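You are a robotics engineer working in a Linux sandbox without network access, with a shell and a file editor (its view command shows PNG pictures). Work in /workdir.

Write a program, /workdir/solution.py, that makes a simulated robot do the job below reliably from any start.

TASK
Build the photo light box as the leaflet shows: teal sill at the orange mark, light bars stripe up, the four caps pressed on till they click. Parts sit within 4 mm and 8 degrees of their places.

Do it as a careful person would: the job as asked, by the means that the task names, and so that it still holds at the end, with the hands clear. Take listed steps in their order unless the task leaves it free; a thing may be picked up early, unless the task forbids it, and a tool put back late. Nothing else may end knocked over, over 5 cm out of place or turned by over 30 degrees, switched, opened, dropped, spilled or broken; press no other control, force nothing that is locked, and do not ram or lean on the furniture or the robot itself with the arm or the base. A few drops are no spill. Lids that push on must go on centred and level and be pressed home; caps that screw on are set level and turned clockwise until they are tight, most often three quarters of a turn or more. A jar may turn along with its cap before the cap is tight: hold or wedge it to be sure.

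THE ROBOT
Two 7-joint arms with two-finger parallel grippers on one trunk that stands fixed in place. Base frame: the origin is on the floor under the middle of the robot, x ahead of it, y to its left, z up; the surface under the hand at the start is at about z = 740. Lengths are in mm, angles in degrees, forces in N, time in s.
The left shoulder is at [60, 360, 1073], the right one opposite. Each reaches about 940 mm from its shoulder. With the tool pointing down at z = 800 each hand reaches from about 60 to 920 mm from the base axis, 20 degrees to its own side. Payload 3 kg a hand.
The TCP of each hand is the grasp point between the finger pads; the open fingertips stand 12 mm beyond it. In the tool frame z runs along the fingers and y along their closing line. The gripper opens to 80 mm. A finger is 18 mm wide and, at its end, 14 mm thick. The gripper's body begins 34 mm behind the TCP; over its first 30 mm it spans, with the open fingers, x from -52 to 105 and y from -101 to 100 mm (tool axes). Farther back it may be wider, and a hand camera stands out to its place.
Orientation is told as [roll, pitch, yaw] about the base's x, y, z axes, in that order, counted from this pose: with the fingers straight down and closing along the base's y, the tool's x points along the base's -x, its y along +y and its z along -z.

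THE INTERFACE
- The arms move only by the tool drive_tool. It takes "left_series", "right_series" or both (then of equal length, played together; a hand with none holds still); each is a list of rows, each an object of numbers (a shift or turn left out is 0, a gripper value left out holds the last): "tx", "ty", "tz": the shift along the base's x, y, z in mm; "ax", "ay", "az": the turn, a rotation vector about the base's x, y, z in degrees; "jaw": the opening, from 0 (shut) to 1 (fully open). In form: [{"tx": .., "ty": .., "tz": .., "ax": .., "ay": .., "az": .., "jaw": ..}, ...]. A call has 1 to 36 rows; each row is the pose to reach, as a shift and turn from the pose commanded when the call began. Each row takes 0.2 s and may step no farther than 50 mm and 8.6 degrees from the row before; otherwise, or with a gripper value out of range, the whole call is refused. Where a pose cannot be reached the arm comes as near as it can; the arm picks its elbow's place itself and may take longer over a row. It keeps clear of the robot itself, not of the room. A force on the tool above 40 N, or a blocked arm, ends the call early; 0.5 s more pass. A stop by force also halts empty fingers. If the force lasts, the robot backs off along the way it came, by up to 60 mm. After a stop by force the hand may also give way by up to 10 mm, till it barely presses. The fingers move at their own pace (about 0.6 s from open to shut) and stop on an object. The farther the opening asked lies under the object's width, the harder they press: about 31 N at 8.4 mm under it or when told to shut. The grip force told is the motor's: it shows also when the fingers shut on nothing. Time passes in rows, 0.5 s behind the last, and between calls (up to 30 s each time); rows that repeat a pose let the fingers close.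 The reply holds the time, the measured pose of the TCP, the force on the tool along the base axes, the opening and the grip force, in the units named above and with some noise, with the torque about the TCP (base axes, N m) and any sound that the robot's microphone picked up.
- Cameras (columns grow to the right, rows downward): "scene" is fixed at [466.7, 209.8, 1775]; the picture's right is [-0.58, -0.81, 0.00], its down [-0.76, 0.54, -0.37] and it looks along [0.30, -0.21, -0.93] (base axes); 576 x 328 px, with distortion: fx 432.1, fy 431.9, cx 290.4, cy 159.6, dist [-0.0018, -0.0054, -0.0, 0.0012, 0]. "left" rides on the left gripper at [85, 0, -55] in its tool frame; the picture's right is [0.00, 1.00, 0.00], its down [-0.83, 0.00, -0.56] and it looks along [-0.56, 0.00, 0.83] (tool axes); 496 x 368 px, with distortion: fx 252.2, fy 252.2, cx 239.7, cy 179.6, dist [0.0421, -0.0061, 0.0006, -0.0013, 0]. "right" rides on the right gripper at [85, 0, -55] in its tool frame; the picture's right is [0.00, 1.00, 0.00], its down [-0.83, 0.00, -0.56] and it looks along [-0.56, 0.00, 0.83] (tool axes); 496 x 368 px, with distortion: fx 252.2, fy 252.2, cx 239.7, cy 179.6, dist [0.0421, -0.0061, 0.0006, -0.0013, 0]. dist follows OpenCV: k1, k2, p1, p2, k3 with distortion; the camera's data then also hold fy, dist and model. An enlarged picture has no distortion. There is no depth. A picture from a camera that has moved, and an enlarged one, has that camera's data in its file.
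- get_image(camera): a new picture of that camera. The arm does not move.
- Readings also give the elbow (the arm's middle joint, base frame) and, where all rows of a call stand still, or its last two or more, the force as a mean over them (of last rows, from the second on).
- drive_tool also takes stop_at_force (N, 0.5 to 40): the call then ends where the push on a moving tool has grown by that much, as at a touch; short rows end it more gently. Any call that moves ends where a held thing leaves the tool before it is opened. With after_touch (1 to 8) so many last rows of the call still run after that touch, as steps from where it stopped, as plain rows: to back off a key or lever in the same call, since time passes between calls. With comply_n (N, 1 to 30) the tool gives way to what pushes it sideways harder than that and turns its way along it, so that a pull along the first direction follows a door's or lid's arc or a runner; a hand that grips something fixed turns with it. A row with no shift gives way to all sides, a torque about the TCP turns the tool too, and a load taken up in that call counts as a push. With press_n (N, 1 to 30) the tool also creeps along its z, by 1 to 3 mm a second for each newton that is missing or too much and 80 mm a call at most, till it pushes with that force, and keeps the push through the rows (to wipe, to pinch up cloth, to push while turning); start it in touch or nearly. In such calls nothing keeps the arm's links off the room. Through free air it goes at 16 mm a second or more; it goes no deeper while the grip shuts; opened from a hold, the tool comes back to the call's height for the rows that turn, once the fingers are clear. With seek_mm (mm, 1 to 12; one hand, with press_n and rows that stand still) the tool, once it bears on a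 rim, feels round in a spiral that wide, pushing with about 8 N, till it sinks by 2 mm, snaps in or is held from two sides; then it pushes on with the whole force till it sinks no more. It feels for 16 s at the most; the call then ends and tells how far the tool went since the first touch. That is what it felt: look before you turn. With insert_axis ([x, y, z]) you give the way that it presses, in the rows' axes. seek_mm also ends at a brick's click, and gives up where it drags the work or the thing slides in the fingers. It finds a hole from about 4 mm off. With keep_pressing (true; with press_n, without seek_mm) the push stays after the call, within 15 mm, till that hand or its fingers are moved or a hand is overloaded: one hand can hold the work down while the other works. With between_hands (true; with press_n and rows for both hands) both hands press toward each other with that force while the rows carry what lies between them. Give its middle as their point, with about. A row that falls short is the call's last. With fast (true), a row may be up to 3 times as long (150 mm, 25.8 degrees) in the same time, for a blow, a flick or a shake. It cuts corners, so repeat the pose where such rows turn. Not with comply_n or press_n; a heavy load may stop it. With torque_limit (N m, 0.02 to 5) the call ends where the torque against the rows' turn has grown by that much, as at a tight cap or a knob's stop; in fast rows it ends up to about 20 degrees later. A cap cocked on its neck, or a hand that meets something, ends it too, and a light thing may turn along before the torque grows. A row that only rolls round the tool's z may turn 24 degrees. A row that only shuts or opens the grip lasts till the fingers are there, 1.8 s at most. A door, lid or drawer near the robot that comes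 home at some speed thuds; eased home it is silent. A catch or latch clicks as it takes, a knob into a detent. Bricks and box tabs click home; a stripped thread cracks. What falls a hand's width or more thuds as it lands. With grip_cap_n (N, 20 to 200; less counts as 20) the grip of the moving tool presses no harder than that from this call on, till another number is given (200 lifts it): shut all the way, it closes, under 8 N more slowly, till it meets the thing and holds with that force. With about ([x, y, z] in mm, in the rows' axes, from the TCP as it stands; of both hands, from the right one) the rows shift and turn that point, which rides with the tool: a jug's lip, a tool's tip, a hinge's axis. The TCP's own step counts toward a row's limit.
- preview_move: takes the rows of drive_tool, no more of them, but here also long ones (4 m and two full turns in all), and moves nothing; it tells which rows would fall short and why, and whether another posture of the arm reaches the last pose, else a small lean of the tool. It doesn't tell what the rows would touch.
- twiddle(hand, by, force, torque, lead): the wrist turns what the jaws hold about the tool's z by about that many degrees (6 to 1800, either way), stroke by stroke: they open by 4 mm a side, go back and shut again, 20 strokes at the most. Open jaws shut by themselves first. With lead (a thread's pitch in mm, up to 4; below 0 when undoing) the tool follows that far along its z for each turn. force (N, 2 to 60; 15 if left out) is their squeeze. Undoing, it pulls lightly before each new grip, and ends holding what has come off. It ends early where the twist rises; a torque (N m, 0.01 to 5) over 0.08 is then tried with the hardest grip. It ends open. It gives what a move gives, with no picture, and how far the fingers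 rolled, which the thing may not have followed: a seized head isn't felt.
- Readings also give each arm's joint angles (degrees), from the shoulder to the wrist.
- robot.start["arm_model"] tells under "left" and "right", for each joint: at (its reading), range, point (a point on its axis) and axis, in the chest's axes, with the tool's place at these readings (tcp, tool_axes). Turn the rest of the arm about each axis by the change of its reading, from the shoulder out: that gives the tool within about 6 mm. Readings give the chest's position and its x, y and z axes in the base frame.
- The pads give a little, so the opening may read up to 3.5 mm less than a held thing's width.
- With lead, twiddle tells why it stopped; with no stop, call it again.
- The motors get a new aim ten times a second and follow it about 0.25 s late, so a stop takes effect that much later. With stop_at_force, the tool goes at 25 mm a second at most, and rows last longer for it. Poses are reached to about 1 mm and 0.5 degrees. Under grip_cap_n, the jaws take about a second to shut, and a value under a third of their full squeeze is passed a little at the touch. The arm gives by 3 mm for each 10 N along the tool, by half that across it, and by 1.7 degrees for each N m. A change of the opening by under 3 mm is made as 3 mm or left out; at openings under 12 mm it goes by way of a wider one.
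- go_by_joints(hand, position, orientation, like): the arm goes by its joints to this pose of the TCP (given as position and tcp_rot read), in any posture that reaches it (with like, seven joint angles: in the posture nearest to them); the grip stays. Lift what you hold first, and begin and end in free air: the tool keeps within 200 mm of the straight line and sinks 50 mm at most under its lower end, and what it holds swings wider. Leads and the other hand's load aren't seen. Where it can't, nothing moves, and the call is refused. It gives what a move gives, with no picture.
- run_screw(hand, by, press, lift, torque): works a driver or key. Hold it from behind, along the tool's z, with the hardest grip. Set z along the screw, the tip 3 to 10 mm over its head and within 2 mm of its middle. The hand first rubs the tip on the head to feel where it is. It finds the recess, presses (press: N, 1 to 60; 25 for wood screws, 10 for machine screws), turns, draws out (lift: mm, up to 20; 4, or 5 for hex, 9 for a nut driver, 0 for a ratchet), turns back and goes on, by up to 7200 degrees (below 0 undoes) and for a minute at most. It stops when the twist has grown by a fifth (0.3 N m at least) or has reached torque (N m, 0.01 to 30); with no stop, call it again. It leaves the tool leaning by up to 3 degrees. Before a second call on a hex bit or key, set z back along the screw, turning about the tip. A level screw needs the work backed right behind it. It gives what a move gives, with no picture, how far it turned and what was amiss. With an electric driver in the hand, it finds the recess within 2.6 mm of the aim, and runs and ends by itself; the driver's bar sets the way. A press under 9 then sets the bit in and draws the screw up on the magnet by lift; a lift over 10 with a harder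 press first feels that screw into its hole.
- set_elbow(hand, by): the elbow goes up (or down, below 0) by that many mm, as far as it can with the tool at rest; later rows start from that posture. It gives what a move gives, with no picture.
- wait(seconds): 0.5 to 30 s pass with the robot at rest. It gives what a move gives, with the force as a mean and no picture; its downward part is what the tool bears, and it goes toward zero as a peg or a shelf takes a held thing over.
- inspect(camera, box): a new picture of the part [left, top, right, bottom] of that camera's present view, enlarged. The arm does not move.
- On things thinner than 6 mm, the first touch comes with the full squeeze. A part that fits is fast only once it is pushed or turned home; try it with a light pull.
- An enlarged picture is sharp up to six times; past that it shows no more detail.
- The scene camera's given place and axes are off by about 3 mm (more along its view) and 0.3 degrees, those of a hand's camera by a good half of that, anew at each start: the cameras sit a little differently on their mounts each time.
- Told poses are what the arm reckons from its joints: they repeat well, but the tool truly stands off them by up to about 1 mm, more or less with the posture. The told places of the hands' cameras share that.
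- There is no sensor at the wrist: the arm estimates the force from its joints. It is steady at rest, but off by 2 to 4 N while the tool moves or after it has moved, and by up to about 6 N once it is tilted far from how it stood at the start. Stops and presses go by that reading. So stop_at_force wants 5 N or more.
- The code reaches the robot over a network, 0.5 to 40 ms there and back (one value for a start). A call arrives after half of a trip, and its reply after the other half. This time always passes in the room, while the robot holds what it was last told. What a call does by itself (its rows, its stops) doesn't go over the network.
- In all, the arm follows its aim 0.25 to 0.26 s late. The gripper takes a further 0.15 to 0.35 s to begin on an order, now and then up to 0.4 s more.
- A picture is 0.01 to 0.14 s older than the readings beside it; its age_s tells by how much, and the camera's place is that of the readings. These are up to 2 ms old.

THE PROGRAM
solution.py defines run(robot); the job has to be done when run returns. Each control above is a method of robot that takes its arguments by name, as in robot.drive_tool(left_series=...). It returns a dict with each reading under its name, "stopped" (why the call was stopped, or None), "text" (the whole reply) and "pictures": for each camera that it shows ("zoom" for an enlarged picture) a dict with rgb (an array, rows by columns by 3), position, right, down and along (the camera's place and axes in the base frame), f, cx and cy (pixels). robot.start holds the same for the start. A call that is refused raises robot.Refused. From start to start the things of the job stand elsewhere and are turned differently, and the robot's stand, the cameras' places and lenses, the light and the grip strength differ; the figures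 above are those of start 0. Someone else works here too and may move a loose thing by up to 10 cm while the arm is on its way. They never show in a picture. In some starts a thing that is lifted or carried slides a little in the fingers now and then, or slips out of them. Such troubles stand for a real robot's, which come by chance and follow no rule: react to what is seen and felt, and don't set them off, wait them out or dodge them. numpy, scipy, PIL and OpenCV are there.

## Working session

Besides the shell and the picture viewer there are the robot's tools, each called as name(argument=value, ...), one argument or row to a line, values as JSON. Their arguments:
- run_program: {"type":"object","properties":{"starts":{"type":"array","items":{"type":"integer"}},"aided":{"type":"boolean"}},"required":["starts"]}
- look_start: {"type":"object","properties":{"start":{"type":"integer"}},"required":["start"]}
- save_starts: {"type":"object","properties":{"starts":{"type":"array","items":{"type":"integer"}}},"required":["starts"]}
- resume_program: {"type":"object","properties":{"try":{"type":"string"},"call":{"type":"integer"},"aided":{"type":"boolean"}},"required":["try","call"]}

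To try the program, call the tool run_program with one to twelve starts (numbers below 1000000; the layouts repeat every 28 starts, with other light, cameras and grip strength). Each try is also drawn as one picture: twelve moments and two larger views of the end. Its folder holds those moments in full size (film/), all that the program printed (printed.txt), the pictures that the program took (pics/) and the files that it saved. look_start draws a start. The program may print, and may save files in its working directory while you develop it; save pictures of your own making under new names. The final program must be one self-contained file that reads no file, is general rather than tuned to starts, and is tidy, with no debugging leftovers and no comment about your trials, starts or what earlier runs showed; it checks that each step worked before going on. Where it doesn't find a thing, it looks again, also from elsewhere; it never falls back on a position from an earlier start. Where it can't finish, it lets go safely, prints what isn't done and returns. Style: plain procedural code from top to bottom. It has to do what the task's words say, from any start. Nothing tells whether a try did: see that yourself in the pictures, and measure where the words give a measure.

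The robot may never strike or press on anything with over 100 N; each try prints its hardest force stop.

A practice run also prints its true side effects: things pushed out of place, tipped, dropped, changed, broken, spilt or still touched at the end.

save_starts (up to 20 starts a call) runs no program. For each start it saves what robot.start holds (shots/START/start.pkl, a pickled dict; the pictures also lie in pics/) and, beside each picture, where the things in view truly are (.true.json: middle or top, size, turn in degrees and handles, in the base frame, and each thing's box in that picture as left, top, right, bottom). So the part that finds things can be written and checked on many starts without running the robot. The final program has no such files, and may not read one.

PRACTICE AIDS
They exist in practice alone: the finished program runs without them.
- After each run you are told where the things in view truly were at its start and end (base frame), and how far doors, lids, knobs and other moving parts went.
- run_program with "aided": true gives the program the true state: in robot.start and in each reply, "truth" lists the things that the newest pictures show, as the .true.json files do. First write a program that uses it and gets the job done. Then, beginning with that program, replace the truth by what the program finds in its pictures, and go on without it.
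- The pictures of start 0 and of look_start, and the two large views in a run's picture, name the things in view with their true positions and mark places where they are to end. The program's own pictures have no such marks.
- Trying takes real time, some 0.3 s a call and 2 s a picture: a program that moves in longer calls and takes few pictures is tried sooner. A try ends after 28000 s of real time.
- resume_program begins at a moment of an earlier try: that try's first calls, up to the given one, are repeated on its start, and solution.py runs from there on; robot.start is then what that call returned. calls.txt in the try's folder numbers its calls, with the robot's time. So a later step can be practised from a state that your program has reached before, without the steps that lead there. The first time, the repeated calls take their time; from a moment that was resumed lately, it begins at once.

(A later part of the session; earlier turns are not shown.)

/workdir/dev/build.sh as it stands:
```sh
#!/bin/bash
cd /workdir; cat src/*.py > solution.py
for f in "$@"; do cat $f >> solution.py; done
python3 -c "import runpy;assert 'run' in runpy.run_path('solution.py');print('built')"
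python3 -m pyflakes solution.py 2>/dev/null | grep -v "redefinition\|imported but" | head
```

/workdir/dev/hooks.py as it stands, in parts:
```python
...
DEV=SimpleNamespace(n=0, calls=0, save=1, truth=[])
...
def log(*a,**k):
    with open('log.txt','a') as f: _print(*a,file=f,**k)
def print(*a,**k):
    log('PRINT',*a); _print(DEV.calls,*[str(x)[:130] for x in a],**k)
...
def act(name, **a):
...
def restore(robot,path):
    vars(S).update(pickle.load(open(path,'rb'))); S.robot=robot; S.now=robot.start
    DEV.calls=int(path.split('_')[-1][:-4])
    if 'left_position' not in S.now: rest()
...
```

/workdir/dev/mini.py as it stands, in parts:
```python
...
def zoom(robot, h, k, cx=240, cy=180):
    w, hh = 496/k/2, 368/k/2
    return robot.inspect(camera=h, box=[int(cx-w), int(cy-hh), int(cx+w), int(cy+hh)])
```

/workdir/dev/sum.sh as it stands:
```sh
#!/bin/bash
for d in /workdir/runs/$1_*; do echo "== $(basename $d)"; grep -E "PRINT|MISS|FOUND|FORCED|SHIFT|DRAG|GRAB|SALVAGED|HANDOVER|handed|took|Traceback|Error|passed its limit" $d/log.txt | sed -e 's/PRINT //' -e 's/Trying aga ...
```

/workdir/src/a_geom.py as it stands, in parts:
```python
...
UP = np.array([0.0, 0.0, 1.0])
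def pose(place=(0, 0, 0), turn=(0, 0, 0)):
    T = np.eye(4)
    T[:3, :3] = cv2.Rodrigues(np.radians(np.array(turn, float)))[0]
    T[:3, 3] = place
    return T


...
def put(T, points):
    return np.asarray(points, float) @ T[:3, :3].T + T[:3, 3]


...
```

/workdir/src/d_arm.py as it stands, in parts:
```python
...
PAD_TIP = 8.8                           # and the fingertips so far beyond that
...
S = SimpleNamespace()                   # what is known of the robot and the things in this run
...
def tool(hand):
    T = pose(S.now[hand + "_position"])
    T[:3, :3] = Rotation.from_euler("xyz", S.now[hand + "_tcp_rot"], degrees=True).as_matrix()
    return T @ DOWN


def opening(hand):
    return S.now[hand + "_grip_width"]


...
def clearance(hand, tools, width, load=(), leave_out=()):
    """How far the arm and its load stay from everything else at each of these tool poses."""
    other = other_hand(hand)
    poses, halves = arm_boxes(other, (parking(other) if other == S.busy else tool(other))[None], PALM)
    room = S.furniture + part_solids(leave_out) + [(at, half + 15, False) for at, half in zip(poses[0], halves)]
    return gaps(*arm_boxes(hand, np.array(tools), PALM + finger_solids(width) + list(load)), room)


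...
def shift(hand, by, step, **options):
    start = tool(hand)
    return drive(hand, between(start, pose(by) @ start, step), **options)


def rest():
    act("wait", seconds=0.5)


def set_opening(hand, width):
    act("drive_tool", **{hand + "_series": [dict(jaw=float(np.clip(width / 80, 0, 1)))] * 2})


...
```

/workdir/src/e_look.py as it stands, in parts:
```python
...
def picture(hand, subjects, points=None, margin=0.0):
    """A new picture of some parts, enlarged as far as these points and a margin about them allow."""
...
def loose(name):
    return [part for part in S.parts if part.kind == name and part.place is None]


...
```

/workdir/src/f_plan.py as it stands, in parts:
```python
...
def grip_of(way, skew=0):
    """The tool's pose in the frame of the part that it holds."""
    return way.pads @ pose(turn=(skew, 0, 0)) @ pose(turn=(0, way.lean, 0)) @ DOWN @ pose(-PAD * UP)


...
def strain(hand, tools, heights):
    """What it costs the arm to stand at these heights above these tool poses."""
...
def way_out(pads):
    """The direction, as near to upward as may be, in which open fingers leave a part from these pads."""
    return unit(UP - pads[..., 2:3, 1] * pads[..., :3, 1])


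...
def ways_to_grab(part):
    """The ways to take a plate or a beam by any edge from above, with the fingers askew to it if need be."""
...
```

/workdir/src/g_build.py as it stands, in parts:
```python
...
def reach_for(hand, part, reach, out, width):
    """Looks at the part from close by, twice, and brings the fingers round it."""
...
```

```bash
cd /workdir && grep -h "BASEF" runs/042_*/log.txt; grep -h -A12 BASETEST runs/042_start202/log.txt | grep sightings | cut -c1-80 | sort -k4 -r| head; dev/sum.sh 042 | tail -60; grep -n "PLAN backdrop" -A14 runs/042_start206/log.txt | cut -c1-170
```

```text
BASEFOUND post [0.38 0.14 0.  ] 0.026932583889106354
BASEFOUND diffuser [-0.    0.27  0.  ] 0.04066098205544222
BASEFOUND sill [-0.28  0.03  0.  ] -0.02147473628770058
BASEFOUND bar [0.22 0.15 0.  ] -0.04146072584458693
BASEFOUND cap [ 0.47 -0.44  0.  ] 0.10540015300756522
BASEFOUND post [-0.18 -1.69  0.  ] -0.06843483248874804
BASEFOUND diffuser [0.  0.4 0. ] 0.08727263849746691
BASEFOUND sill [-0.19 -0.26  0.  ] -0.10219008967362697
BASEFOUND bar [ 0.1  -0.05  0.  ] -0.004328613903453515
BASEFOUND cap [0.24 0.41 0.  ] -0.027942954592816704
BASEFOUND post [0.42 0.38 0.  ] -0.06706244502206005
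  fit113 sightings sup 0.81 at [697.41  -3.17 740.16] d [ 2.72 -0.89  0.16] [ 0.
  fit196 sightings sup 0.80 at [697.22  -3.03 740.4 ] d [ 2.83 -3.31  0.4 ] [ 0.
  fit256 sightings sup 0.79 at [697.31  -3.08 740.66] d [ 2.3  -5.13  0.66] [ 0.
  fit161 sightings sup 0.77 at [697.41  -2.77 739.92] d [ 2.64 -2.16 -0.08] [ 0.
  fit117 sightings sup 0.32 at [808.56 187.37 740.77] d [5.16 4.04 0.77] [-0.   
  fit251 sightings sup 0.30 at [ 783.83 -264.72  739.52] d [ 0.35 -2.56 -0.48] [
  fit114 sightings sup 0.27 at [ 711.97 -234.1   739.57] d [-1.5  -7.84 -0.43] [
  fit160 sightings sup 0.26 at [870.46 -26.68 739.91] d [-6.6   4.32 -0.09] [-0.
  fit112 sightings sup 0.26 at [870.42 -26.71 739.64] d [-7.13  4.98 -0.36] [ 0.
  fit245 sightings sup 0.26 at [ 780.82 -250.87  740.75] d [-7.42  4.98  0.75] [
== 042_start201
BASEFOUND post [0.38 0.14 0.  ] 0.026932583889106354
BASEFOUND diffuser [-0.    0.27  0.  ] 0.04066098205544222
BASEFOUND sill [-0.28  0.03  0.  ] -0.02147473628770058
BASEFOUND bar [0.22 0.15 0.  ] -0.04146072584458693
DRAG cap left by [-42.29  15.39   0.  ] open 80 tooltilt 36 call 641
FOUND cap [877.33 112.   757.21] tilt 0 35s ('err', ([ 122.33, -288.  , -145.79]), 0)
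BASEFOUND cap [ 0.47 -0.44  0.  ] 0.10540015300756522
DRAG roof left by [-75.18 -27.36   0.  ] open 80 tooltilt 36 call 736
FOUND roof [860.24 180.77 761.84] tilt 0 16s ('err', ([0.24, 0.77, 0.84]), 0)
The light box is built.
== 042_start202
BASEFOUND post [-0.18 -1.69  0.  ] -0.06843483248874804
BASEFOUND diffuser [0.  0.4 0. ] 0.08727263849746691
BASEFOUND sill [-0.19 -0.26  0.  ] -0.10219008967362697
BASEFOUND bar [ 0.1  -0.05  0.  ] -0.004328613903453515
the cap is not where it was.
FOUND cap [ 769.95 -316.68  754.48] tilt 0 36s ('err', ([ -22.05, -119.68,   -0.52]), 0)
BASEFOUND cap [0.24 0.41 0.  ] -0.027942954592816704
The light box is built.
== 042_start206
BASEFOUND post [0.42 0.38 0.  ] -0.06706244502206005
FOUND backdrop [934.07 351.76 745.42] tilt 85 14s ('err', ([ 0.07,  0.76, -0.58]), 95)
FOUND backdrop [933.76 352.08 746.27] tilt 85 28s ('err', ([-0.24,  1.08,  0.27]), 95)
FOUND diffuser [761.55 371.28 763.99] tilt 90 15s ('err', ([-0.45,  0.28,  0.99]), 90)
GRAB diffuser left cost 31 skew 65 lean 0 depth 7 rise 126 upright False open 33 tooltilt 25 edge [769.1  440.37 763.72] call 466
the diffuser is not where it was.
FOUND diffuser [761.53 353.96 763.94] tilt 90 17s ('err', ([-0.47,  0.96,  0.94]), 90)
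GRAB diffuser left cost 33 skew 65 lean 0 depth 7 rise 126 upright False open 33 tooltilt 25 edge [768.47 423.11 763.89] call 514
the diffuser is not where it was.
FOUND diffuser [761.22 337.12 764.03] tilt 90 15s ('err', ([0.22, 1.12, 1.03]), 90)
GRAB diffuser left cost 34 skew 65 lean 0 depth 7 rise 126 upright False open 33 tooltilt 25 edge [741.29 269.32 764.24] call 563
the diffuser is not where it was.
FOUND diffuser [764.41 354.94 764.11] tilt 90 17s ('err', ([-0.59,  0.94,  1.11]), 90)
GRAB diffuser left cost 35 skew -65 lean 0 depth 7 rise 126 upright False open 33 tooltilt 25 edge [730.15 289.25 764.02] call 611
the diffuser is not where it was.
FOUND diffuser [770.22 368.89 764.4 ] tilt 90 16s ('err', ([0.22, 0.89, 1.4 ]), 90)
GRAB diffuser left cost 34 skew 65 lean 0 depth 7 rise 126 upright False open 33 tooltilt 25 edge [743.53 443.73 764.5 ] call 661
the diffuser is not where it was.
FOUND diffuser [784.41 361.53 764.01] tilt 90 16s ('err', ([0.41, 0.53, 1.01]), 90)
GRAB diffuser left cost 34 skew 65 lean 0 depth 7 rise 126 upright False open 33 tooltilt 25 edge [806.48 432.26 763.77] call 710
the diffuser is not where it was.
FOUND diffuser [782.73 347.56 763.9 ] tilt 90 17s ('err', ([-0.27,  0.56,  0.9 ]), 90)
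GRAB diffuser left cost 35 skew 65 lean 0 depth 7 rise 126 upright False open 33 tooltilt 25 edge [782.84 417.06 763.67] call 758
the diffuser is not where it was.
FOUND diffuser [784.18 335.18 763.93] tilt 90 17s ('err', ([0.18, 0.18, 0.93]), 90)
GRAB diffuser left cost 37 skew -65 lean 0 depth 7 rise 126 upright False open 33 tooltilt 25 edge [784.61 265.68 764.23] call 806
the diffuser is not where it was.
FOUND diffuser [782.57 352.26 764.05] tilt 90 16s ('err', ([-0.43,  0.26,  1.05]), 90)
GRAB diffuser left cost 46 skew 65 lean 0 depth 7 rise 126 upright False open 33 tooltilt 25 edge [793.54 422.07 763.9 ] call 854
the diffuser is not where it was.
FOUND diffuser [782.69 340.71 763.9 ] tilt 90 17s ('err', ([-0.31,  0.71,  0.9 ]), 90)
GRAB diffuser left cost 36 skew 65 lean 0 depth 7 rise 126 upright False open 33 tooltilt 25 edge [796.36 271.37 764.04] call 902
the diffuser is not where it was.
FOUND diffuser [783.38 357.79 764.53] tilt 90 18s ('err', ([-0.62,  0.79,  1.53]), 90)
GRAB diffuser left cost 36 skew 65 lean 0 depth 7 rise 126 upright False open 33 tooltilt 25 edge [745.58 427.68 764.62] call 950
the diffuser is not where it was.
Stopped, as the diffuser is not where it was. Not yet in place: backdrop, diffuser, sill, rail, bar, cap, roof.
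129:PLAN backdrop left 1.8 0 [ 0.  0. 95.] -4 0
130-  fit110 measure sup 0.85 at [866.5  358.98 747.41] d [ 1.36 -5.14 -0.53] [-3.35  0.04  0.  ]
131-  fit111 measure sup 0.62 at [866.85 358.62 749.96] d [-0.32 -0.54  2.52] [-0.23  0.01 -0.03]
132-  fit112 measure sup 0.70 at [866.69 358.95 747.33] d [-0.01 -0.19 -0.1 ] [-0.02  0.    0.1 ]
133-  fit113 measure_in_hand sup 0.71 at [872.63 358.16 777.64] d [ 0.15  0.26 -0.17] [-0.26 -0.39 -0.12]
134-  fit114 measure_in_hand sup 0.74 at [872.68 358.17 777.1 ] d [-0.42  0.49  1.26] [-0.25 -0.29 -0.21]
135-  fit115 measure_in_hand sup 0.70 at [872.38 358.38 775.36] d [-0.47  0.74  5.53] [-0.28 -0.21  0.2 ]
136-  STOP 273 stopped in row 5 (left hand): the held thing left the tool
137-PRINT Trying again: the backdrop slipped out of the fingers.
138-== checkpoint lost backdrop call 276 t 320.1
139-FOUND backdrop [934.07 351.76 745.42] tilt 85 14s ('err', array([ 0.07,  0.76, -0.58]), 95)
140-== checkpoint found backdrop call 310 t 348.7
141-== checkpoint lost backdrop call 310 t 348.7
142-FOUND backdrop [933.76 352.08 746.27] tilt 85 28s ('err', array([-0.24,  1.08,  0.27]), 95)
143-== checkpoint found backdrop call 376 t 403.9
```

View /workdir/runs/042_start206/film.png

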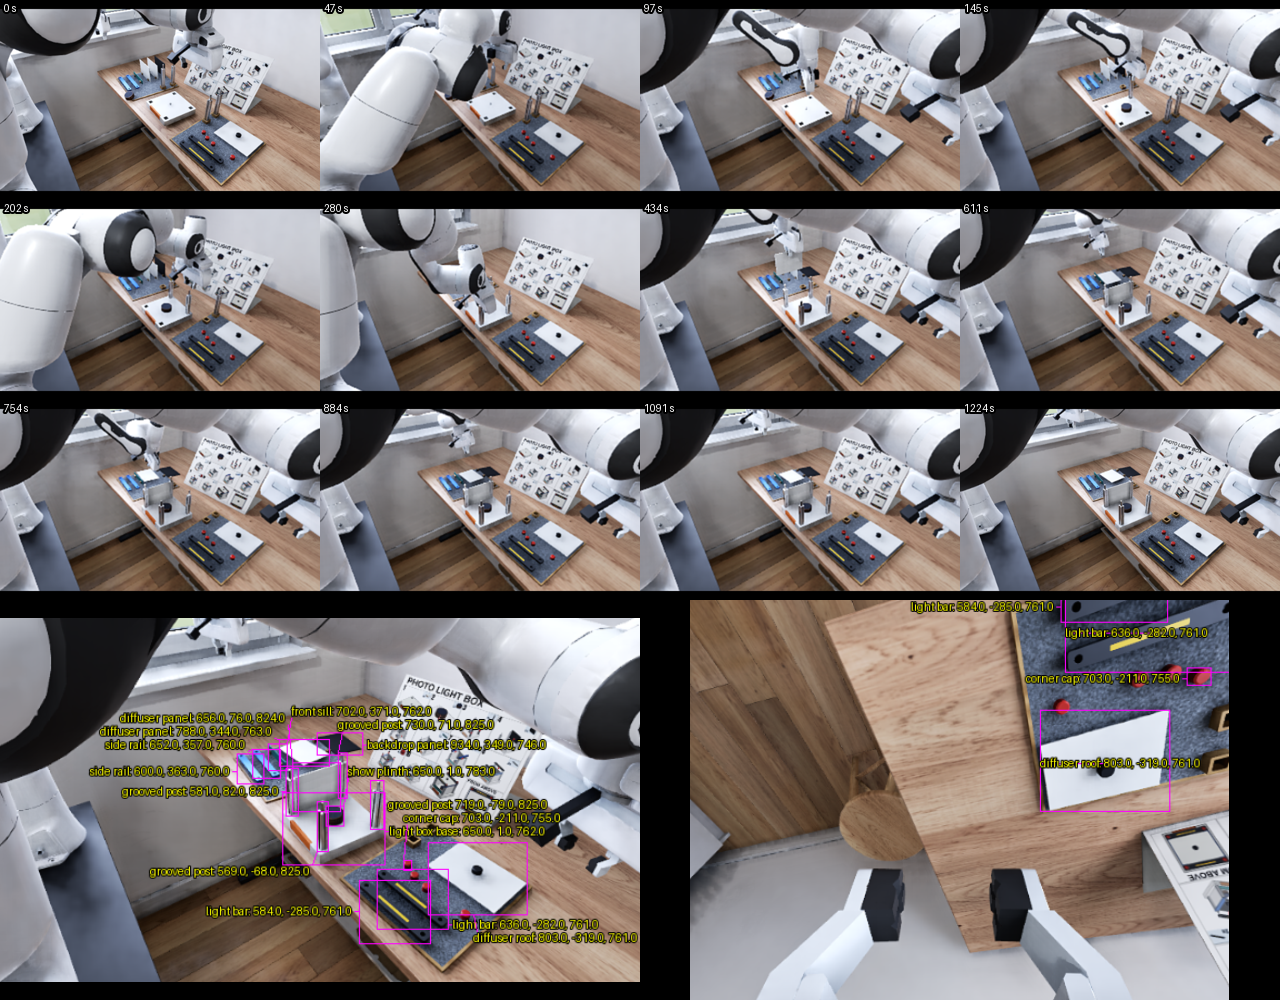

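```bash
cd /workdir && awk '$1>=467 && $1<=480' runs/042_start206/joints.txt | cut -c1-150; grep -n "call 466" -A8 runs/042_start206/log.txt | cut -c1-170; echo; grep -h -E "GRAB|SALVAGED|handed" runs/0*/log.txt | grep -A3 -E "GRAB (diff|back)" | cut -c1-130 | grep -B1 -E "handed|SALV" | grep GRAB; for d in runs/0*; do grep -q "GRAB \(diff\|back\)" $d/log.txt 2>/dev/null && echo $d; done | tr '\n' ' '
```

```text
467 drive_tool [703.2, 382.6, 1080.5] [0.3, -0.2, -9.9] [-0.6, 16.3, -1.6, 95.6, 0.2, 67.9, -12.0] [-0.8, -0.2, 1.4] 33.8
469 drive_tool [793.3, 468.0, 838.2] [-25.2, 0.3, -6.1] [-16.5, 58.0, 4.4, 63.0, 21.1, 69.7, -29.2] [-0.2, 0.1, -1.1] 33.8
471 drive_tool [769.3, 441.4, 789.5] [-25.5, -0.1, -6.2] [-15.7, 56.0, 5.5, 74.5, 22.8, 60.0, -31.7] [-1.1, 0.7, 0.9] 33.8
472 drive_tool [768.7, 433.7, 772.4] [-25.5, -0.1, -6.2] [-15.2, 57.6, 5.7, 74.4, 22.9, 58.4, -31.8] [-0.8, 1.0, 0.0] 33.8
474 drive_tool [768.5, 433.7, 772.9] [-25.5, -0.1, -6.2] [-15.2, 57.5, 5.8, 74.4, 22.9, 58.4, -31.8] [-1.2, 1.9, 2.3] 0.0
475 drive_tool [768.8, 433.4, 842.5] [-25.5, -0.1, -6.2] [-15.5, 50.0, 5.7, 77.1, 22.4, 62.9, -29.7] [-0.2, -1.2, 1.1] 0.0
476 drive_tool [768.9, 433.4, 898.0] [-25.5, -0.1, -6.2] [-15.7, 45.1, 5.7, 77.3, 22.0, 67.3, -27.9] [-0.6, 1.8, 0.3] 0.0
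477 drive_tool [768.9, 433.3, 898.1] [-25.5, -0.1, -6.2] [-15.7, 45.1, 5.7, 77.3, 22.0, 67.3, -27.9] [-0.6, 1.8, 0.4] 0.0
478 drive_tool [768.9, 433.3, 898.1] [-25.5, -0.1, -6.2] [-15.7, 45.1, 5.7, 77.3, 22.0, 67.3, -27.9] [-0.6, 1.8, 0.4] 19.0
479 wait [768.9, 433.3, 898.1] [-25.5, -0.1, -6.2] [-15.7, 45.1, 5.7, 77.3, 22.0, 67.3, -27.9] [-0.6, 1.8, 0.4] 19.0
480 drive_tool [768.6, 433.5, 988.1] [-25.5, -0.1, -6.1] [-16.1, 39.4, 5.8, 73.9, 21.3, 75.9, -24.4] [-1.4, 0.3, 0.4] 19.0
176:== checkpoint found diffuser call 466 t 515.7
177:GRAB diffuser left cost 31 skew 65 lean 0 depth 7 rise 126 upright False open 33 tooltilt 25 edge [769.1  440.37 763.72] call 466
178-  fit136 measure sup 0.91 at [709.72 376.37 763.16] d [-0.58 -0.95  0.43] [-0.36  0.19 -0.01]
179-  fit137 measure sup 0.81 at [710.87 376.61 763.48] d [0.36 0.32 1.12] [ 0.35 -0.62 -0.05]
180-  fit138 measure sup 0.83 at [709.71 376.35 763.23] d [-0.02  0.07 -0.01] [0.   0.02 0.02]
181-PRINT Trying again: the diffuser is not where it was.
182-== checkpoint lost diffuser call 480 t 553.0
183-FOUND diffuser [761.53 353.96 763.94] tilt 90 17s ('err', array([-0.47,  0.96,  0.94]), 90)
184-== checkpoint found diffuser call 514 t 579.7
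185-GRAB diffuser left cost 33 skew 65 lean 0 depth 7 rise 126 upright False open 33 tooltilt 25 edge [768.47 423.11 763.89] call 514

GRAB diffuser left cost 11 skew 55 lean 0 depth 12 rise 79 upright True open 31 tooltilt 28 edge [728.96 324.32 778.84] call 390
GRAB diffuser left cost 26 skew 65 lean -20 depth 7 rise 92 upright True open 29 tooltilt 31 edge [849.66 349.73 765.33] call 509
GRAB diffuser left cost 31 skew 65 lean 0 depth 7 rise 126 upright False open 29 tooltilt 25 edge [753.11 337.75 764.67] call 373
GRAB diffuser left cost 32 skew 65 lean 0 depth 7 rise 127 upright False open 29 tooltilt 25 edge [794.04 301.77 764.23] call 371
GRAB rail right cost 30 skew -30 lean 40 depth 7 rise 0 upright True open 37 tooltilt 41 edge [560.7  108.29 762.61] call 640
GRAB backdrop left cost 12 skew -35 lean 0 depth 12 rise 46 upright True open 22 tooltilt 29 edge [608.37 584.24 787.76] call 224
GRAB diffuser left cost 10 skew 55 lean 0 depth 17 rise 78 upright True open 38 tooltilt 30 edge [426.05 628.43 783.75] call 427
GRAB backdrop left cost 21 skew -65 lean 0 depth 7 rise 95 upright True open 33 tooltilt 25 edge [836.74 292.25 763.06] call 485
GRAB bar right cost 22 skew 10 lean 0 depth 7 rise 0 upright True open 35 tooltilt 12 edge [ 652.47 -382.    761.81] call 603
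GRAB diffuser left cost 21 skew -60 lean 0 depth 12 rise 90 upright True open 38 tooltilt 32 edge [734.54 381.5  772.45] call 761
GRAB rail left cost 17 skew 0 lean 0 depth 17 rise 0 upright False open 19 tooltilt 4 edge [620.45 217.07 777.39] call 660
GRAB diffuser right cost 28 skew 60 lean 0 depth 17 rise 123 upright False open 47 tooltilt 37 edge [582.92  52.16 769.33] call 36
GRAB diffuser left cost 10 skew -45 lean 0 depth 17 rise 66 upright True open 33 tooltilt 33 edge [486.41 517.72 782.15] call 430
GRAB diffuser left cost 19 skew 65 lean 0 depth 7 rise 95 upright True open 33 tooltilt 25 edge [553.23 577.49 767.07] call 628
GRAB bar left cost 17 skew -10 lean 0 depth 7 rise -0 upright True open 35 tooltilt 9 edge [769.12 185.25 759.78] call 859
runs/028_start56 runs/028_start57 runs/028_start59 runs/028_start60 runs/028_start61 runs/035_start56 runs/037_start140 runs/037_start144 runs/037_start145 runs/042_start206 
```

```bash
cd /workdir && python3 - <<'E'
import glob,re,collections
cnt=collections.Counter(); n=0; ns=0
for d in sorted(glob.glob('runs/0*_start*')):
    try: log=open(d+'/log.txt').read()
    except: continue
    forced='FORCED' in log
    if 'built' in log or 'Stopped' in log:
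        if not forced and 'RESUME' not in log:
            n+=1; s=re.findall(r'the (\w+) slipped',log); cnt.update(s); ns+=bool(s)
    L=log.split('\n')
    for i,l in enumerate(L):
        if re.search('(backdrop|diffuser) slipped',l):
            f=[x for x in L[i:i+12] if x.startswith('FOUND')][:1]
            nxt=[x for x in L[i:i+20] if re.match('GRAB|PLAN|DRAG|PRINT (GAVE|Stop)',x)][:1]
            print(d[5:],'F' if forced else 'N',f[0][6:52] if f else None,'|',nxt[0][:62] if nxt else None)
print(n,ns,cnt)
E
```

```text
028_start56 F backdrop [881.36 290.86 764.46] tilt 92 23s (' | PRINT GAVE UP backdrop no hand can bring the backdrop to its p
028_start56 F diffuser [705.37 296.59 774.7 ] tilt 78 20s (' | PLAN diffuser left 0.2 0 [ 0.  0. 95.] 0 0
028_start56 F diffuser [731.2  220.77 756.74] tilt 91 38s (' | GRAB diffuser left cost 12 skew 60 lean 0 depth 12 rise 79 upr
028_start57 F backdrop [890.18 244.57 756.04] tilt 74 20s (' | PRINT GAVE UP backdrop no hand can bring the backdrop to its p
028_start57 F diffuser [740.79 269.72 800.52] tilt 8 20s ('e | PLAN diffuser left 0.2 0 [ 0.  0. 95.] 0 0
028_start57 F diffuser [744.98 268.73 764.62] tilt 90 21s (' | GRAB diffuser left cost 31 skew 65 lean 0 depth 7 rise 126 upr
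028_start59 F backdrop [825.7  199.69 800.44] tilt 7 22s ('e | PLAN backdrop left 6.3 0 [-45.   0.  99.] 0 0
028_start59 F diffuser [680.53  60.13 765.07] tilt 76 16s (' | PLAN diffuser left 0.2 0 [ 0.  0. 95.] 0 0
028_start59 F diffuser [771.17 231.3  764.69] tilt 90 20s (' | GRAB diffuser left cost 32 skew 65 lean 0 depth 7 rise 127 upr
028_start60 F backdrop [908.66 236.21 749.71] tilt 79 20s (' | PRINT GAVE UP backdrop no hand can bring the backdrop to its p
028_start60 F diffuser [789.64 254.   818.27] tilt 84 18s (' | GRAB diffuser left cost 12 skew 25 lean -20 depth 17 rise 20 u
028_start60 F diffuser [637.9  197.33 770.58] tilt 86 20s (' | PLAN diffuser left 0.5 0 [-15.   0.  95.] 0 0
028_start61 F backdrop [660.42 613.77 764.43] tilt 64 18s (' | GRAB backdrop left cost 12 skew -35 lean 0 depth 12 rise 46 up
028_start61 F diffuser [438.52 630.11 800.78] tilt 7 18s ('e | PLAN diffuser left 0.3 0 [ 0.  0. 95.] 0 0
028_start61 F diffuser [553.51 517.27 763.81] tilt 90 21s (' | GRAB diffuser left cost 15 skew 60 lean 0 depth 12 rise 89 upr
036_start125 N backdrop [824.47 303.57 798.11] tilt 41 20s (' | PLAN backdrop left 2.2 -20 [-15.   0.  95.] 0 0
037_start140 F diffuser [797.01 285.75 816.79] tilt 83 54s (' | GRAB diffuser left cost 10 skew 20 lean 20 depth 17 rise 16 up
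037_start142 F diffuser [749.34 238.43 800.9 ] tilt 5 14s ('e | PLAN diffuser left 0.2 0 [ 0.  0. 95.] 0 0
037_start143 F backdrop [871.15 260.31 800.66] tilt 7 14s ('e | PLAN backdrop left 1.7 -10 [-15.   0.  95.] 0 0
037_start144 F diffuser [660.85  67.37 766.52] tilt 78 14s (' | GRAB diffuser right cost 28 skew 60 lean 0 depth 17 rise 123 u
037_start145 F diffuser [440.14 647.31 801.33] tilt 7 14s ('e | PLAN diffuser left 2.1 0 [ 0.  0. 99.] -4 0
037_start145 F diffuser [529.62 599.88 801.03] tilt 7 14s ('e | PLAN diffuser left 1.7 -10 [ 0.  0. 95.] 0 0
037_start145 F diffuser [416.37 634.   772.41] tilt 84 15s (' | PLAN diffuser left 1.6 0 [ 0.  0. 95.] 0 0
042_start206 N backdrop [934.07 351.76 745.42] tilt 85 14s (' | PLAN diffuser left 0.2 0 [ 0.  0. 95.] 0 0
042_start206 N diffuser [761.55 371.28 763.99] tilt 90 15s (' | GRAB diffuser left cost 31 skew 65 lean 0 depth 7 rise 126 upr
41 15 Counter({'bar': 5, 'rail': 3, 'cap': 3, 'post': 3, 'sill': 2, 'backdrop': 2, 'plinth': 1, 'diffuser': 1})
```

```bash
cd /workdir && cat > dev/x11.py <<'E'
DEV.save=1
def truth(tag):
    r=act('get_image',camera='scene'); tr=r['truth']; tr=tr['things'] if isinstance(tr,dict) else tr
    print(tag,[ (t['centre'],t['tilt']) for t in tr if 'diffuser p' in t['name'] and t['centre'][1]>200],opening('left'),S.now['left_force'])
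def job(robot):
    restore(robot,'/workdir/runs/042_start206/state_466.pkl'); rest()
    part=[p for p in loose('diffuser')][0]
    for skew,depth,margin,wide in eval(open('/workdir/dev/param.txt').read()):
        ways=[w for w in ways_to_grab(part) if abs(w.skew)==skew and w.lean==0 and w.depth==7 and (part.at@w.edge)[1,3]>part.at[1,3]+50 and abs((part.at@w.edge)[0,3]-put(part.at,52.5*UP)[0])<12]
        w=ways[0]; sg=np.sign(w.skew)
        w.opening=wide; w.pads=w.edge@pose(turn=(w.skew,0,0))@pose((0,-sg*(wide/2-margin-1.5),PAD_TIP-depth))
        T=part.at@grip_of(w); print('clear',clearance('left',[T],wide,leave_out=[part]))
        reach_for('left',part,grip_of(w),way_out(part.at@w.pads),wide); truth('in')
        set_opening('left',0); truth('shut')
        shift('left',80*UP,2,stop_at_force=25); truth('risen')
E
echo "[(55,6,3,78)]" > dev/param.txt; dev/build.sh dev/hooks.py dev/x11.py
```

```text
built
```

resume_program(
  try="042_start206",
  call=466,
  aided=true,
)

```text
start 206: the program ran to its end; ended at 518 s after 5 calls; force stops 0; side effects: none; picture: runs/043_start206/film.png
truly, at the start (base frame, mm): light box base middle [690.0, 19.0, 762.0], turned -94.0 degrees; show plinth middle [563.0, 235.0, 758.0], turned 74.0 degrees; grooved post middle [844.0, 193.0, 827.0], turned -96.0 degrees; grooved post middle [838.0, -160.0, 827.0], turned -87.0 degrees; grooved post middle [774.0, 201.0, 827.0], turned -96.0 degrees; grooved post middle [768.0, -163.0, 827.0], turned -87.0 degrees; backdrop panel middle [864.0, 359.0, 800.0], turned -96.0 degrees; diffuser panel middle [809.0, 365.0, 800.0], turned -96.0 degrees; diffuser panel middle [754.0, 371.0, 800.0], turned -96.0 degrees; front sill middle [702.0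, 376.0, 762.0], turned -96.0 degrees; side rail middle [652.0, 361.0, 760.0], turned -96.0 degrees; light bar middle [636.0, -282.0, 761.0], turned -87.0 degrees; side rail middle [601.0, 366.0, 760.0], turned -96.0 degrees; light bar middle [584.0, -285.0, 761.0], turned -87.0 degrees; diffuser roof middle [803.0, -319.0, 761.0], turned -87.0 degrees; corner cap middle [703.0, -211.0, 755.0], turned -22.0 degrees
truly, at the end (base frame, mm): light box base middle [650.0, 1.0, 762.0], turned -94.0 degrees; show plinth middle [650.0, 1.0, 783.0], turned 38.0 degrees; grooved post middle [581.0, 82.0, 825.0], turned -94.0 degrees; grooved post middle [569.0, -68.0, 825.0], turned -94.0 degrees; grooved post middle [730.0, 71.0, 825.0], turned -94.0 degrees; grooved post middle [719.0, -79.0, 825.0], turned -94.0 degrees; backdrop panel middle [934.0, 351.0, 746.0], turned -96.0 degrees; diffuser panel middle [762.0, 371.0, 763.0], turned -96.0 degrees; diffuser panel middle [656.0, 76.0, 824.0], turned 176.0 degrees; front sill middle [703.0, 376.0, 762.0], turned -96.0 degrees; side rail middle [653.0, 361.0, 760.0], turned -96.0 degrees; light bar middle [636.0, -282.0, 761.0], turned -87.0 degrees; side rail middle [601.0, 366.0, 760.0], turned -96.0 degrees; light bar middle [584.0, -285.0, 761.0], turned -87.0 degrees; diffuser roof middle [803.0, -319.0, 761.0], turned -87.0 degrees; corner cap middle [703.0, -211.0, 755.0], turned -22.0 degrees
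467 clear [-0.66]
CRASH Trouble('the left hand has no place to look from')
```

```bash
cd /workdir && sed -i 's/        w=ways\[0\]; sg/        w=min(ways,key=lambda w:strain("left",(part.at@grip_of(w))[None],(0,))[0]); sg/' dev/x11.py && dev/build.sh dev/hooks.py dev/x11.py
```

```text
built
```

resume_program(
  try="042_start206",
  call=466,
  aided=true,
)

```text
start 206: the program ran to its end; ended at 536 s after 15 calls; force stops 0; side effects: none; picture: runs/044_start206/film.png
truly, at the start (base frame, mm): light box base middle [690.0, 19.0, 762.0], turned -94.0 degrees; show plinth middle [563.0, 235.0, 758.0], turned 74.0 degrees; grooved post middle [844.0, 193.0, 827.0], turned -96.0 degrees; grooved post middle [838.0, -160.0, 827.0], turned -87.0 degrees; grooved post middle [774.0, 201.0, 827.0], turned -96.0 degrees; grooved post middle [768.0, -163.0, 827.0], turned -87.0 degrees; backdrop panel middle [864.0, 359.0, 800.0], turned -96.0 degrees; diffuser panel middle [809.0, 365.0, 800.0], turned -96.0 degrees; diffuser panel middle [754.0, 371.0, 800.0], turned -96.0 degrees; front sill middle [702.0, 376.0, 762.0], turned -96.0 degrees; side rail middle [652.0, 361.0, 760.0], turned -96.0 degrees; light bar middle [636.0, -282.0, 761.0], turned -87.0 degrees; side rail middle [601.0, 366.0, 760.0], turned -96.0 degrees; light bar middle [584.0, -285.0, 761.0], turned -87.0 degrees; diffuser roof middle [803.0, -319.0, 761.0], turned -87.0 degrees; corner cap middle [703.0, -211.0, 755.0], turned -22.0 degrees
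truly, at the end (base frame, mm): light box base middle [650.0, 1.0, 762.0], turned -94.0 degrees; show plinth middle [650.0, 1.0, 783.0], turned 38.0 degrees; grooved post middle [581.0, 82.0, 825.0], turned -94.0 degrees; grooved post middle [569.0, -68.0, 825.0], turned -94.0 degrees; grooved post middle [730.0, 71.0, 825.0], turned -94.0 degrees; grooved post middle [719.0, -79.0, 825.0], turned -94.0 degrees; backdrop panel middle [934.0, 351.0, 746.0], turned -96.0 degrees; diffuser panel middle [760.0, 348.0, 763.0], turned -96.0 degrees; diffuser panel middle [656.0, 76.0, 824.0], turned 176.0 degrees; front sill middle [703.0, 376.0, 762.0], turned -96.0 degrees; side rail middle [653.0, 361.0, 760.0], turned -96.0 degrees; light bar middle [636.0, -282.0, 761.0], turned -87.0 degrees; side rail middle [601.0, 366.0, 760.0], turned -96.0 degrees; light bar middle [584.0, -285.0, 761.0], turned -87.0 degrees; diffuser roof middle [803.0, -319.0, 761.0], turned -87.0 degrees; corner cap middle [703.0, -211.0, 755.0], turned -22.0 degrees
467 clear [-0.66]
476 in [([762.0, 371.0, 763.0], 90)] 79.6 [-1.0, 1.6, 1.4]
478 shut [([760.0, 348.0, 763.0], 90)] 0.0 [0.6, -0.8, -0.5]
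481 risen [([760.0, 348.0, 763.0], 90)] 0.0 [-0.9, -0.5, -0.8]
```

```bash
cd /workdir && python3 - <<'E'
s=open('dev/x11.py').read()
s=s[:s.index("        set_opening('left',0)")]+'''        d=-np.sign(tool('left')[1,1])*tool('left')[:3,1]; print(d)
        tip=put(tool('left'),(0,np.sign(tool('left')[1,1])*40,8))
        for k in range(7):
            shift('left',2.5*d,1); truth(k); picture('left',[],tip[None]+2.5*k*d,22)
'''
open('dev/x11.py','w').write(s)
E
echo "[(50,7,2,78)]" > dev/param.txt; dev/build.sh dev/hooks.py dev/x11.py
```

```text
built
```

resume_program(
  try="042_start206",
  call=466,
  aided=true,
)

```text
start 206: the program ran to its end; ended at 534 s after 31 calls; force stops 0; side effects: lightbox side0 is still touched; picture: runs/045_start206/film.png
truly, at the start (base frame, mm): light box base middle [690.0, 19.0, 762.0], turned -94.0 degrees; show plinth middle [563.0, 235.0, 758.0], turned 74.0 degrees; grooved post middle [844.0, 193.0, 827.0], turned -96.0 degrees; grooved post middle [838.0, -160.0, 827.0], turned -87.0 degrees; grooved post middle [774.0, 201.0, 827.0], turned -96.0 degrees; grooved post middle [768.0, -163.0, 827.0], turned -87.0 degrees; backdrop panel middle [864.0, 359.0, 800.0], turned -96.0 degrees; diffuser panel middle [809.0, 365.0, 800.0], turned -96.0 degrees; diffuser panel middle [754.0, 371.0, 800.0], turned -96.0 degrees; front sill middle [702.0, 376.0, 762.0], turned -96.0 degrees; side rail middle [652.0, 361.0, 760.0], turned -96.0 degrees; light bar middle [636.0, -282.0, 761.0], turned -87.0 degrees; side rail middle [601.0, 366.0, 760.0], turned -96.0 degrees; light bar middle [584.0, -285.0, 761.0], turned -87.0 degrees; diffuser roof middle [803.0, -319.0, 761.0], turned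 -87.0 degrees; corner cap middle [703.0, -211.0, 755.0], turned -22.0 degrees
truly, at the end (base frame, mm): light box base middle [650.0, 1.0, 762.0], turned -94.0 degrees; show plinth middle [650.0, 1.0, 783.0], turned 38.0 degrees; grooved post middle [581.0, 82.0, 825.0], turned -94.0 degrees; grooved post middle [569.0, -68.0, 825.0], turned -94.0 degrees; grooved post middle [730.0, 71.0, 825.0], turned -94.0 degrees; grooved post middle [719.0, -79.0, 825.0], turned -94.0 degrees; backdrop panel middle [934.0, 351.0, 746.0], turned -96.0 degrees; diffuser panel middle [761.0, 357.0, 765.0], turned -96.0 degrees; diffuser panel middle [656.0, 76.0, 824.0], turned 176.0 degrees; front sill middle [703.0, 376.0, 762.0], turned -96.0 degrees; side rail middle [653.0, 361.0, 760.0], turned -96.0 degrees; light bar middle [636.0, -282.0, 761.0], turned -87.0 degrees; side rail middle [601.0, 366.0, 760.0], turned -96.0 degrees; light bar middle [584.0, -285.0, 761.0], turned -87.0 degrees; diffuser roof middle [803.0, -319.0, 761.0], turned -87.0 degrees; corner cap middle [703.0, -211.0, 755.0], turned -22.0 degrees
467 clear [-1.74]
476 in [([762.0, 371.0, 763.0], 90)] 79.6 [-1.7, 4.3, 6.0]
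476 [-0.08 -0.76  0.64]
478 0 [([762.0, 371.0, 763.0], 90)] 79.7 [-1.8, 4.5, 4.8]
481 1 [([762.0, 370.0, 763.0], 90)] 79.7 [-2.1, 4.6, 2.8]
484 2 [([761.0, 366.0, 763.0], 90)] 79.6 [-2.7, 0.7, 0.3]
487 3 [([761.0, 364.0, 764.0], 90)] 79.6 [-0.5, 1.6, 0.5]
490 4 [([761.0, 362.0, 764.0], 90)] 79.6 [0.6, 2.9, -0.4]
493 5 [([761.0, 359.0, 765.0], 90)] 79.6 [1.1, 1.9, 0.3]
496 6 [([761.0, 357.0, 765.0], 90)] 79.6 [-0.3, -0.3, 0.5]
```

```bash
cd /workdir && python3 - <<'E'
import glob,cv2,numpy as np
fs=sorted(glob.glob('runs/045_start206/pics/*zoom.png'))[-7:]
ims=[cv2.imread(f) for f in fs]; print(fs)
cv2.imwrite('/tmp/m.png',np.vstack([np.hstack(ims[0:6:2]),np.hstack([ims[3],ims[5],ims[6]])]))
E
```

```text
['runs/045_start206/pics/524_zoom.png', 'runs/045_start206/pics/527_zoom.png', 'runs/045_start206/pics/530_zoom.png', 'runs/045_start206/pics/533_zoom.png', 'runs/045_start206/pics/536_zoom.png', 'runs/045_start206/pics/539_zoom.png', 'runs/045_start206/pics/542_zoom.png']
```

View /tmp/m.png

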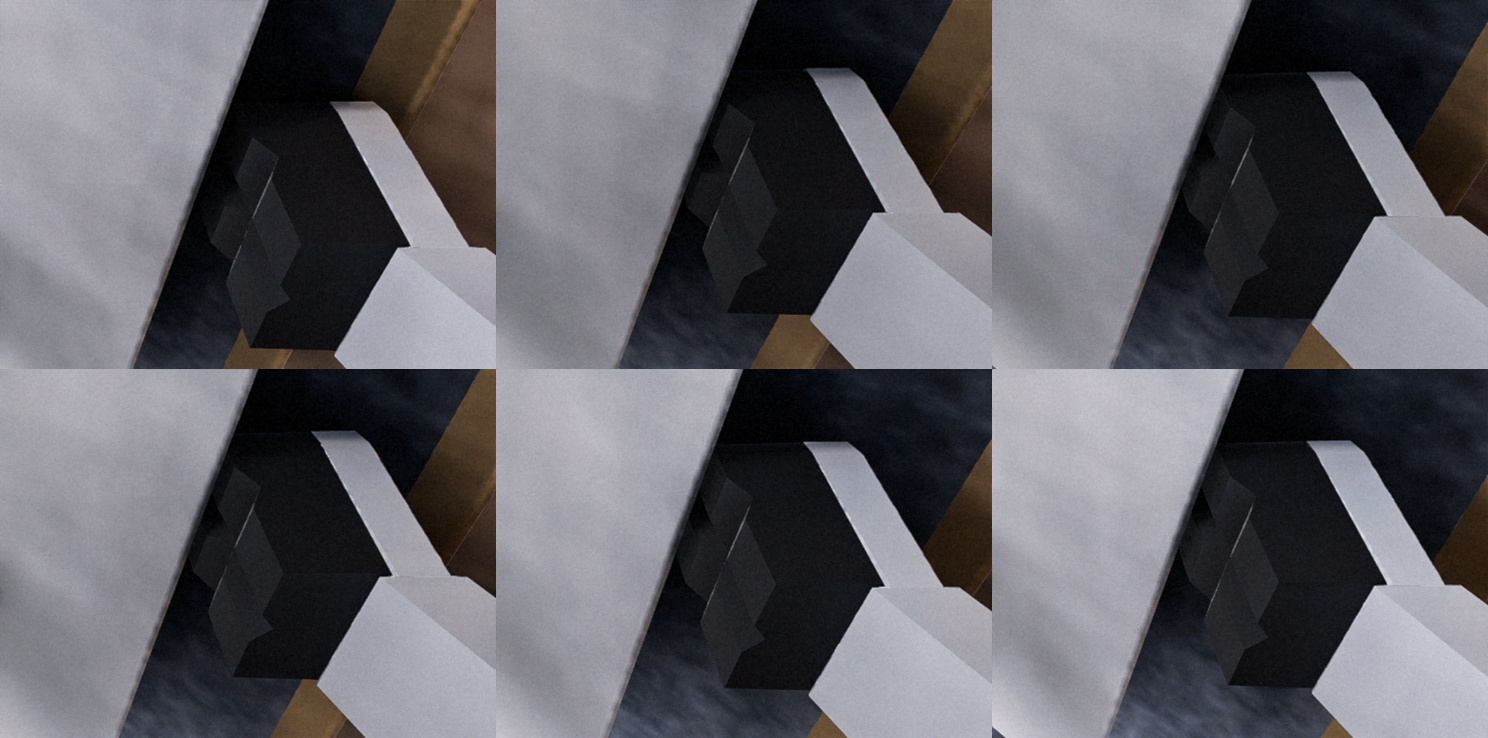

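```bash
cd /workdir && python3 - <<'E'
s=open('dev/x11.py').read()
s=s[:s.index("        d=-np.sign(tool")]+'''        set_opening('left',0); truth('shut')
        shift('left',80*UP,2,stop_at_force=25); truth('risen')
'''
s=s.replace("-sg*(wide/2-margin-1.5)","-sg*margin")
open('dev/x11.py','w').write(s)
E
echo "[(65,7,5.8,33)]" > dev/param.txt; dev/build.sh dev/hooks.py dev/x11.py
```

```text
built
```

resume_program(
  try="042_start206",
  call=466,
  aided=true,
)

```text
start 206: the program ran to its end; ended at 540 s after 14 calls; force stops 0; side effects: lightbox side0 is still touched; picture: runs/046_start206/film.png
truly, at the start (base frame, mm): light box base middle [690.0, 19.0, 762.0], turned -94.0 degrees; show plinth middle [563.0, 235.0, 758.0], turned 74.0 degrees; grooved post middle [844.0, 193.0, 827.0], turned -96.0 degrees; grooved post middle [838.0, -160.0, 827.0], turned -87.0 degrees; grooved post middle [774.0, 201.0, 827.0], turned -96.0 degrees; grooved post middle [768.0, -163.0, 827.0], turned -87.0 degrees; backdrop panel middle [864.0, 359.0, 800.0], turned -96.0 degrees; diffuser panel middle [809.0, 365.0, 800.0], turned -96.0 degrees; diffuser panel middle [754.0, 371.0, 800.0], turned -96.0 degrees; front sill middle [702.0, 376.0, 762.0], turned -96.0 degrees; side rail middle [652.0, 361.0, 760.0], turned -96.0 degrees; light bar middle [636.0, -282.0, 761.0], turned -87.0 degrees; side rail middle [601.0, 366.0, 760.0], turned -96.0 degrees; light bar middle [584.0, -285.0, 761.0], turned -87.0 degrees; diffuser roof middle [803.0, -319.0, 761.0], turned -87.0 degrees; corner cap middle [703.0, -211.0, 755.0], turned -22.0 degrees
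truly, at the end (base frame, mm): light box base middle [650.0, 1.0, 762.0], turned -94.0 degrees; show plinth middle [650.0, 1.0, 783.0], turned 38.0 degrees; grooved post middle [581.0, 82.0, 825.0], turned -94.0 degrees; grooved post middle [569.0, -68.0, 825.0], turned -94.0 degrees; grooved post middle [730.0, 71.0, 825.0], turned -94.0 degrees; grooved post middle [719.0, -79.0, 825.0], turned -94.0 degrees; backdrop panel middle [934.0, 351.0, 746.0], turned -96.0 degrees; diffuser panel middle [763.0, 379.0, 803.0], turned -96.0 degrees; diffuser panel middle [656.0, 76.0, 824.0], turned 176.0 degrees; front sill middle [702.0, 376.0, 762.0], turned -96.0 degrees; side rail middle [652.0, 360.0, 760.0], turned -96.0 degrees; light bar middle [636.0, -282.0, 761.0], turned -87.0 degrees; side rail middle [601.0, 366.0, 760.0], turned -96.0 degrees; light bar middle [584.0, -285.0, 761.0], turned -87.0 degrees; diffuser roof middle [803.0, -319.0, 761.0], turned -87.0 degrees; corner cap middle [703.0, -211.0, 755.0], turned -22.0 degrees
467 clear [0.72]
475 in [([762.0, 371.0, 763.0], 90)] 32.8 [0.0, 1.7, 0.6]
477 shut [([762.0, 372.0, 764.0], 90)] 15.3 [-1.1, 0.1, 7.1]
480 risen [([763.0, 379.0, 803.0], 90)] 5.1 [-1.1, -0.5, 1.9]
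```

```bash
cd /workdir && cat > dev/x11.py <<'E'
DEV.save=1
def truth(tag):
    r=act('get_image',camera='scene'); tr=r['truth']; tr=tr['things'] if isinstance(tr,dict) else tr
    print(tag,[ (t['centre'],t['tilt']) for t in tr if 'diffuser p' in t['name'] and t['centre'][1]>200],opening('left'),S.now['left_force'])
def job(robot):
    restore(robot,'/workdir/runs/042_start206/state_466.pkl'); rest()
    part=[p for p in loose('diffuser')][0]
    for skew,depth in eval(open('/workdir/dev/param.txt').read()):
        ways=[w for w in ways_to_grab(part) if abs(w.skew)==65 and w.lean==0 and w.depth==7 and (part.at@w.edge)[1,3]>part.at[1,3]+50 and abs((part.at@w.edge)[0,3]-put(part.at,52.5*UP)[0])<12]
        w=min(ways,key=lambda w:strain("left",(part.at@grip_of(w))[None],(0,))[0]); sg=np.sign(w.skew)
        off=(depth-2.5)*np.tan(np.radians(skew))/2+1; wide=2*(depth*np.tan(np.radians(skew))-off)+14+3/np.cos(np.radians(skew))
        w.pads=w.edge@pose(turn=(sg*skew,0,0))@pose((0,-sg*off,PAD_TIP-depth))
        part.spread=np.array([12,4,12,2,4,2.])
        reach_for('left',part,grip_of(w),way_out(part.at@w.pads),wide)
        set_opening('left',0); truth(f'{skew} {depth} shut')
        shift('left',40*UP,2,stop_at_force=25); truth('   risen')
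        shift('left',-39*UP,2); set_opening('left',wide); shift('left',60*UP,10)
        r=act('get_image',camera='scene'); tr=r['truth']; tr=tr['things'] if isinstance(tr,dict) else tr
        c=[t['centre'] for t in tr if 'diffuser p' in t['name'] and t['centre'][1]>200][0]
        part.at=pose((c-put(part.at,52.5*UP))*(1,1,0))@part.at
E
echo "[(65,5),(70,7),(70,5),(75,7),(75,5),(80,5),(75,3.5),(80,3.5)]" > dev/param.txt; dev/build.sh dev/hooks.py dev/x11.py
```

```text
built
```

resume_program(
  try="042_start206",
  call=466,
  aided=true,
)

```text
start 206: the program ran to its end; ended at 688 s after 123 calls; force stops 0; side effects: none; picture: runs/047_start206/film.png
truly, at the start (base frame, mm): light box base middle [690.0, 19.0, 762.0], turned -94.0 degrees; show plinth middle [563.0, 235.0, 758.0], turned 74.0 degrees; grooved post middle [844.0, 193.0, 827.0], turned -96.0 degrees; grooved post middle [838.0, -160.0, 827.0], turned -87.0 degrees; grooved post middle [774.0, 201.0, 827.0], turned -96.0 degrees; grooved post middle [768.0, -163.0, 827.0], turned -87.0 degrees; backdrop panel middle [864.0, 359.0, 800.0], turned -96.0 degrees; diffuser panel middle [809.0, 365.0, 800.0], turned -96.0 degrees; diffuser panel middle [754.0, 371.0, 800.0], turned -96.0 degrees; front sill middle [702.0, 376.0, 762.0], turned -96.0 degrees; side rail middle [652.0, 361.0, 760.0], turned -96.0 degrees; light bar middle [636.0, -282.0, 761.0], turned -87.0 degrees; side rail middle [601.0, 366.0, 760.0], turned -96.0 degrees; light bar middle [584.0, -285.0, 761.0], turned -87.0 degrees; diffuser roof middle [803.0, -319.0, 761.0], turned -87.0 degrees; corner cap middle [703.0, -211.0, 755.0], turned -22.0 degrees
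truly, at the end (base frame, mm): light box base middle [650.0, 1.0, 762.0], turned -94.0 degrees; show plinth middle [650.0, 1.0, 783.0], turned 38.0 degrees; grooved post middle [581.0, 82.0, 825.0], turned -94.0 degrees; grooved post middle [569.0, -68.0, 825.0], turned -94.0 degrees; grooved post middle [730.0, 71.0, 825.0], turned -94.0 degrees; grooved post middle [719.0, -79.0, 825.0], turned -94.0 degrees; backdrop panel middle [935.0, 336.0, 746.0], turned -92.0 degrees; diffuser panel middle [758.0, 320.0, 763.0], turned -98.0 degrees; diffuser panel middle [656.0, 76.0, 824.0], turned 176.0 degrees; front sill middle [700.0, 351.0, 762.0], turned -98.0 degrees; side rail middle [650.0, 340.0, 760.0], turned -97.0 degrees; light bar middle [636.0, -282.0, 761.0], turned -87.0 degrees; side rail middle [599.0, 347.0, 760.0], turned -98.0 degrees; light bar middle [584.0, -285.0, 761.0], turned -87.0 degrees; diffuser roof middle [803.0, -319.0, 761.0], turned -87.0 degrees; corner cap middle [703.0, -211.0, 755.0], turned -22.0 degrees
476 65 5 shut [([762.0, 370.0, 786.0], 91)] 0.0 [-1.0, 1.5, 2.9]
478    risen [([761.0, 363.0, 763.0], 90)] 0.0 [-0.5, 0.7, 0.2]
491 70 7 shut [([760.0, 345.0, 764.0], 90)] 0.0 [0.7, 3.6, 8.6]
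493    risen [([759.0, 344.0, 763.0], 90)] 0.0 [0.2, -1.1, -0.8]
507 70 5 shut [([760.0, 338.0, 764.0], 90)] 0.0 [-1.3, 2.6, 9.0]
509    risen [([758.0, 337.0, 763.0], 90)] 0.0 [0.9, -0.8, 1.1]
522 75 7 shut [([758.0, 329.0, 763.0], 90)] 0.0 [-1.0, 1.9, 10.6]
524    risen [([757.0, 328.0, 763.0], 90)] 0.0 [-0.8, 1.2, 1.6]
538 75 5 shut [([758.0, 324.0, 763.0], 90)] 0.0 [-1.2, 1.6, 10.0]
540    risen [([757.0, 324.0, 763.0], 90)] 0.0 [-1.4, 1.3, -0.9]
553 80 5 shut [([757.0, 317.0, 763.0], 90)] 0.0 [-0.4, 1.1, 10.7]
555    risen [([756.0, 316.0, 763.0], 90)] 0.0 [-0.9, 1.2, 0.9]
568 75 3.5 shut [([761.0, 344.0, 780.0], 90)] 0.0 [0.3, 2.3, 3.9]
570    risen [([761.0, 340.0, 763.0], 90)] 0.0 [0.7, 1.5, 1.7]
583 80 3.5 shut [([759.0, 321.0, 763.0], 90)] 0.0 [0.3, 3.2, 9.6]
585    risen [([758.0, 320.0, 763.0], 90)] 0.0 [-1.0, 0.0, 0.7]
```

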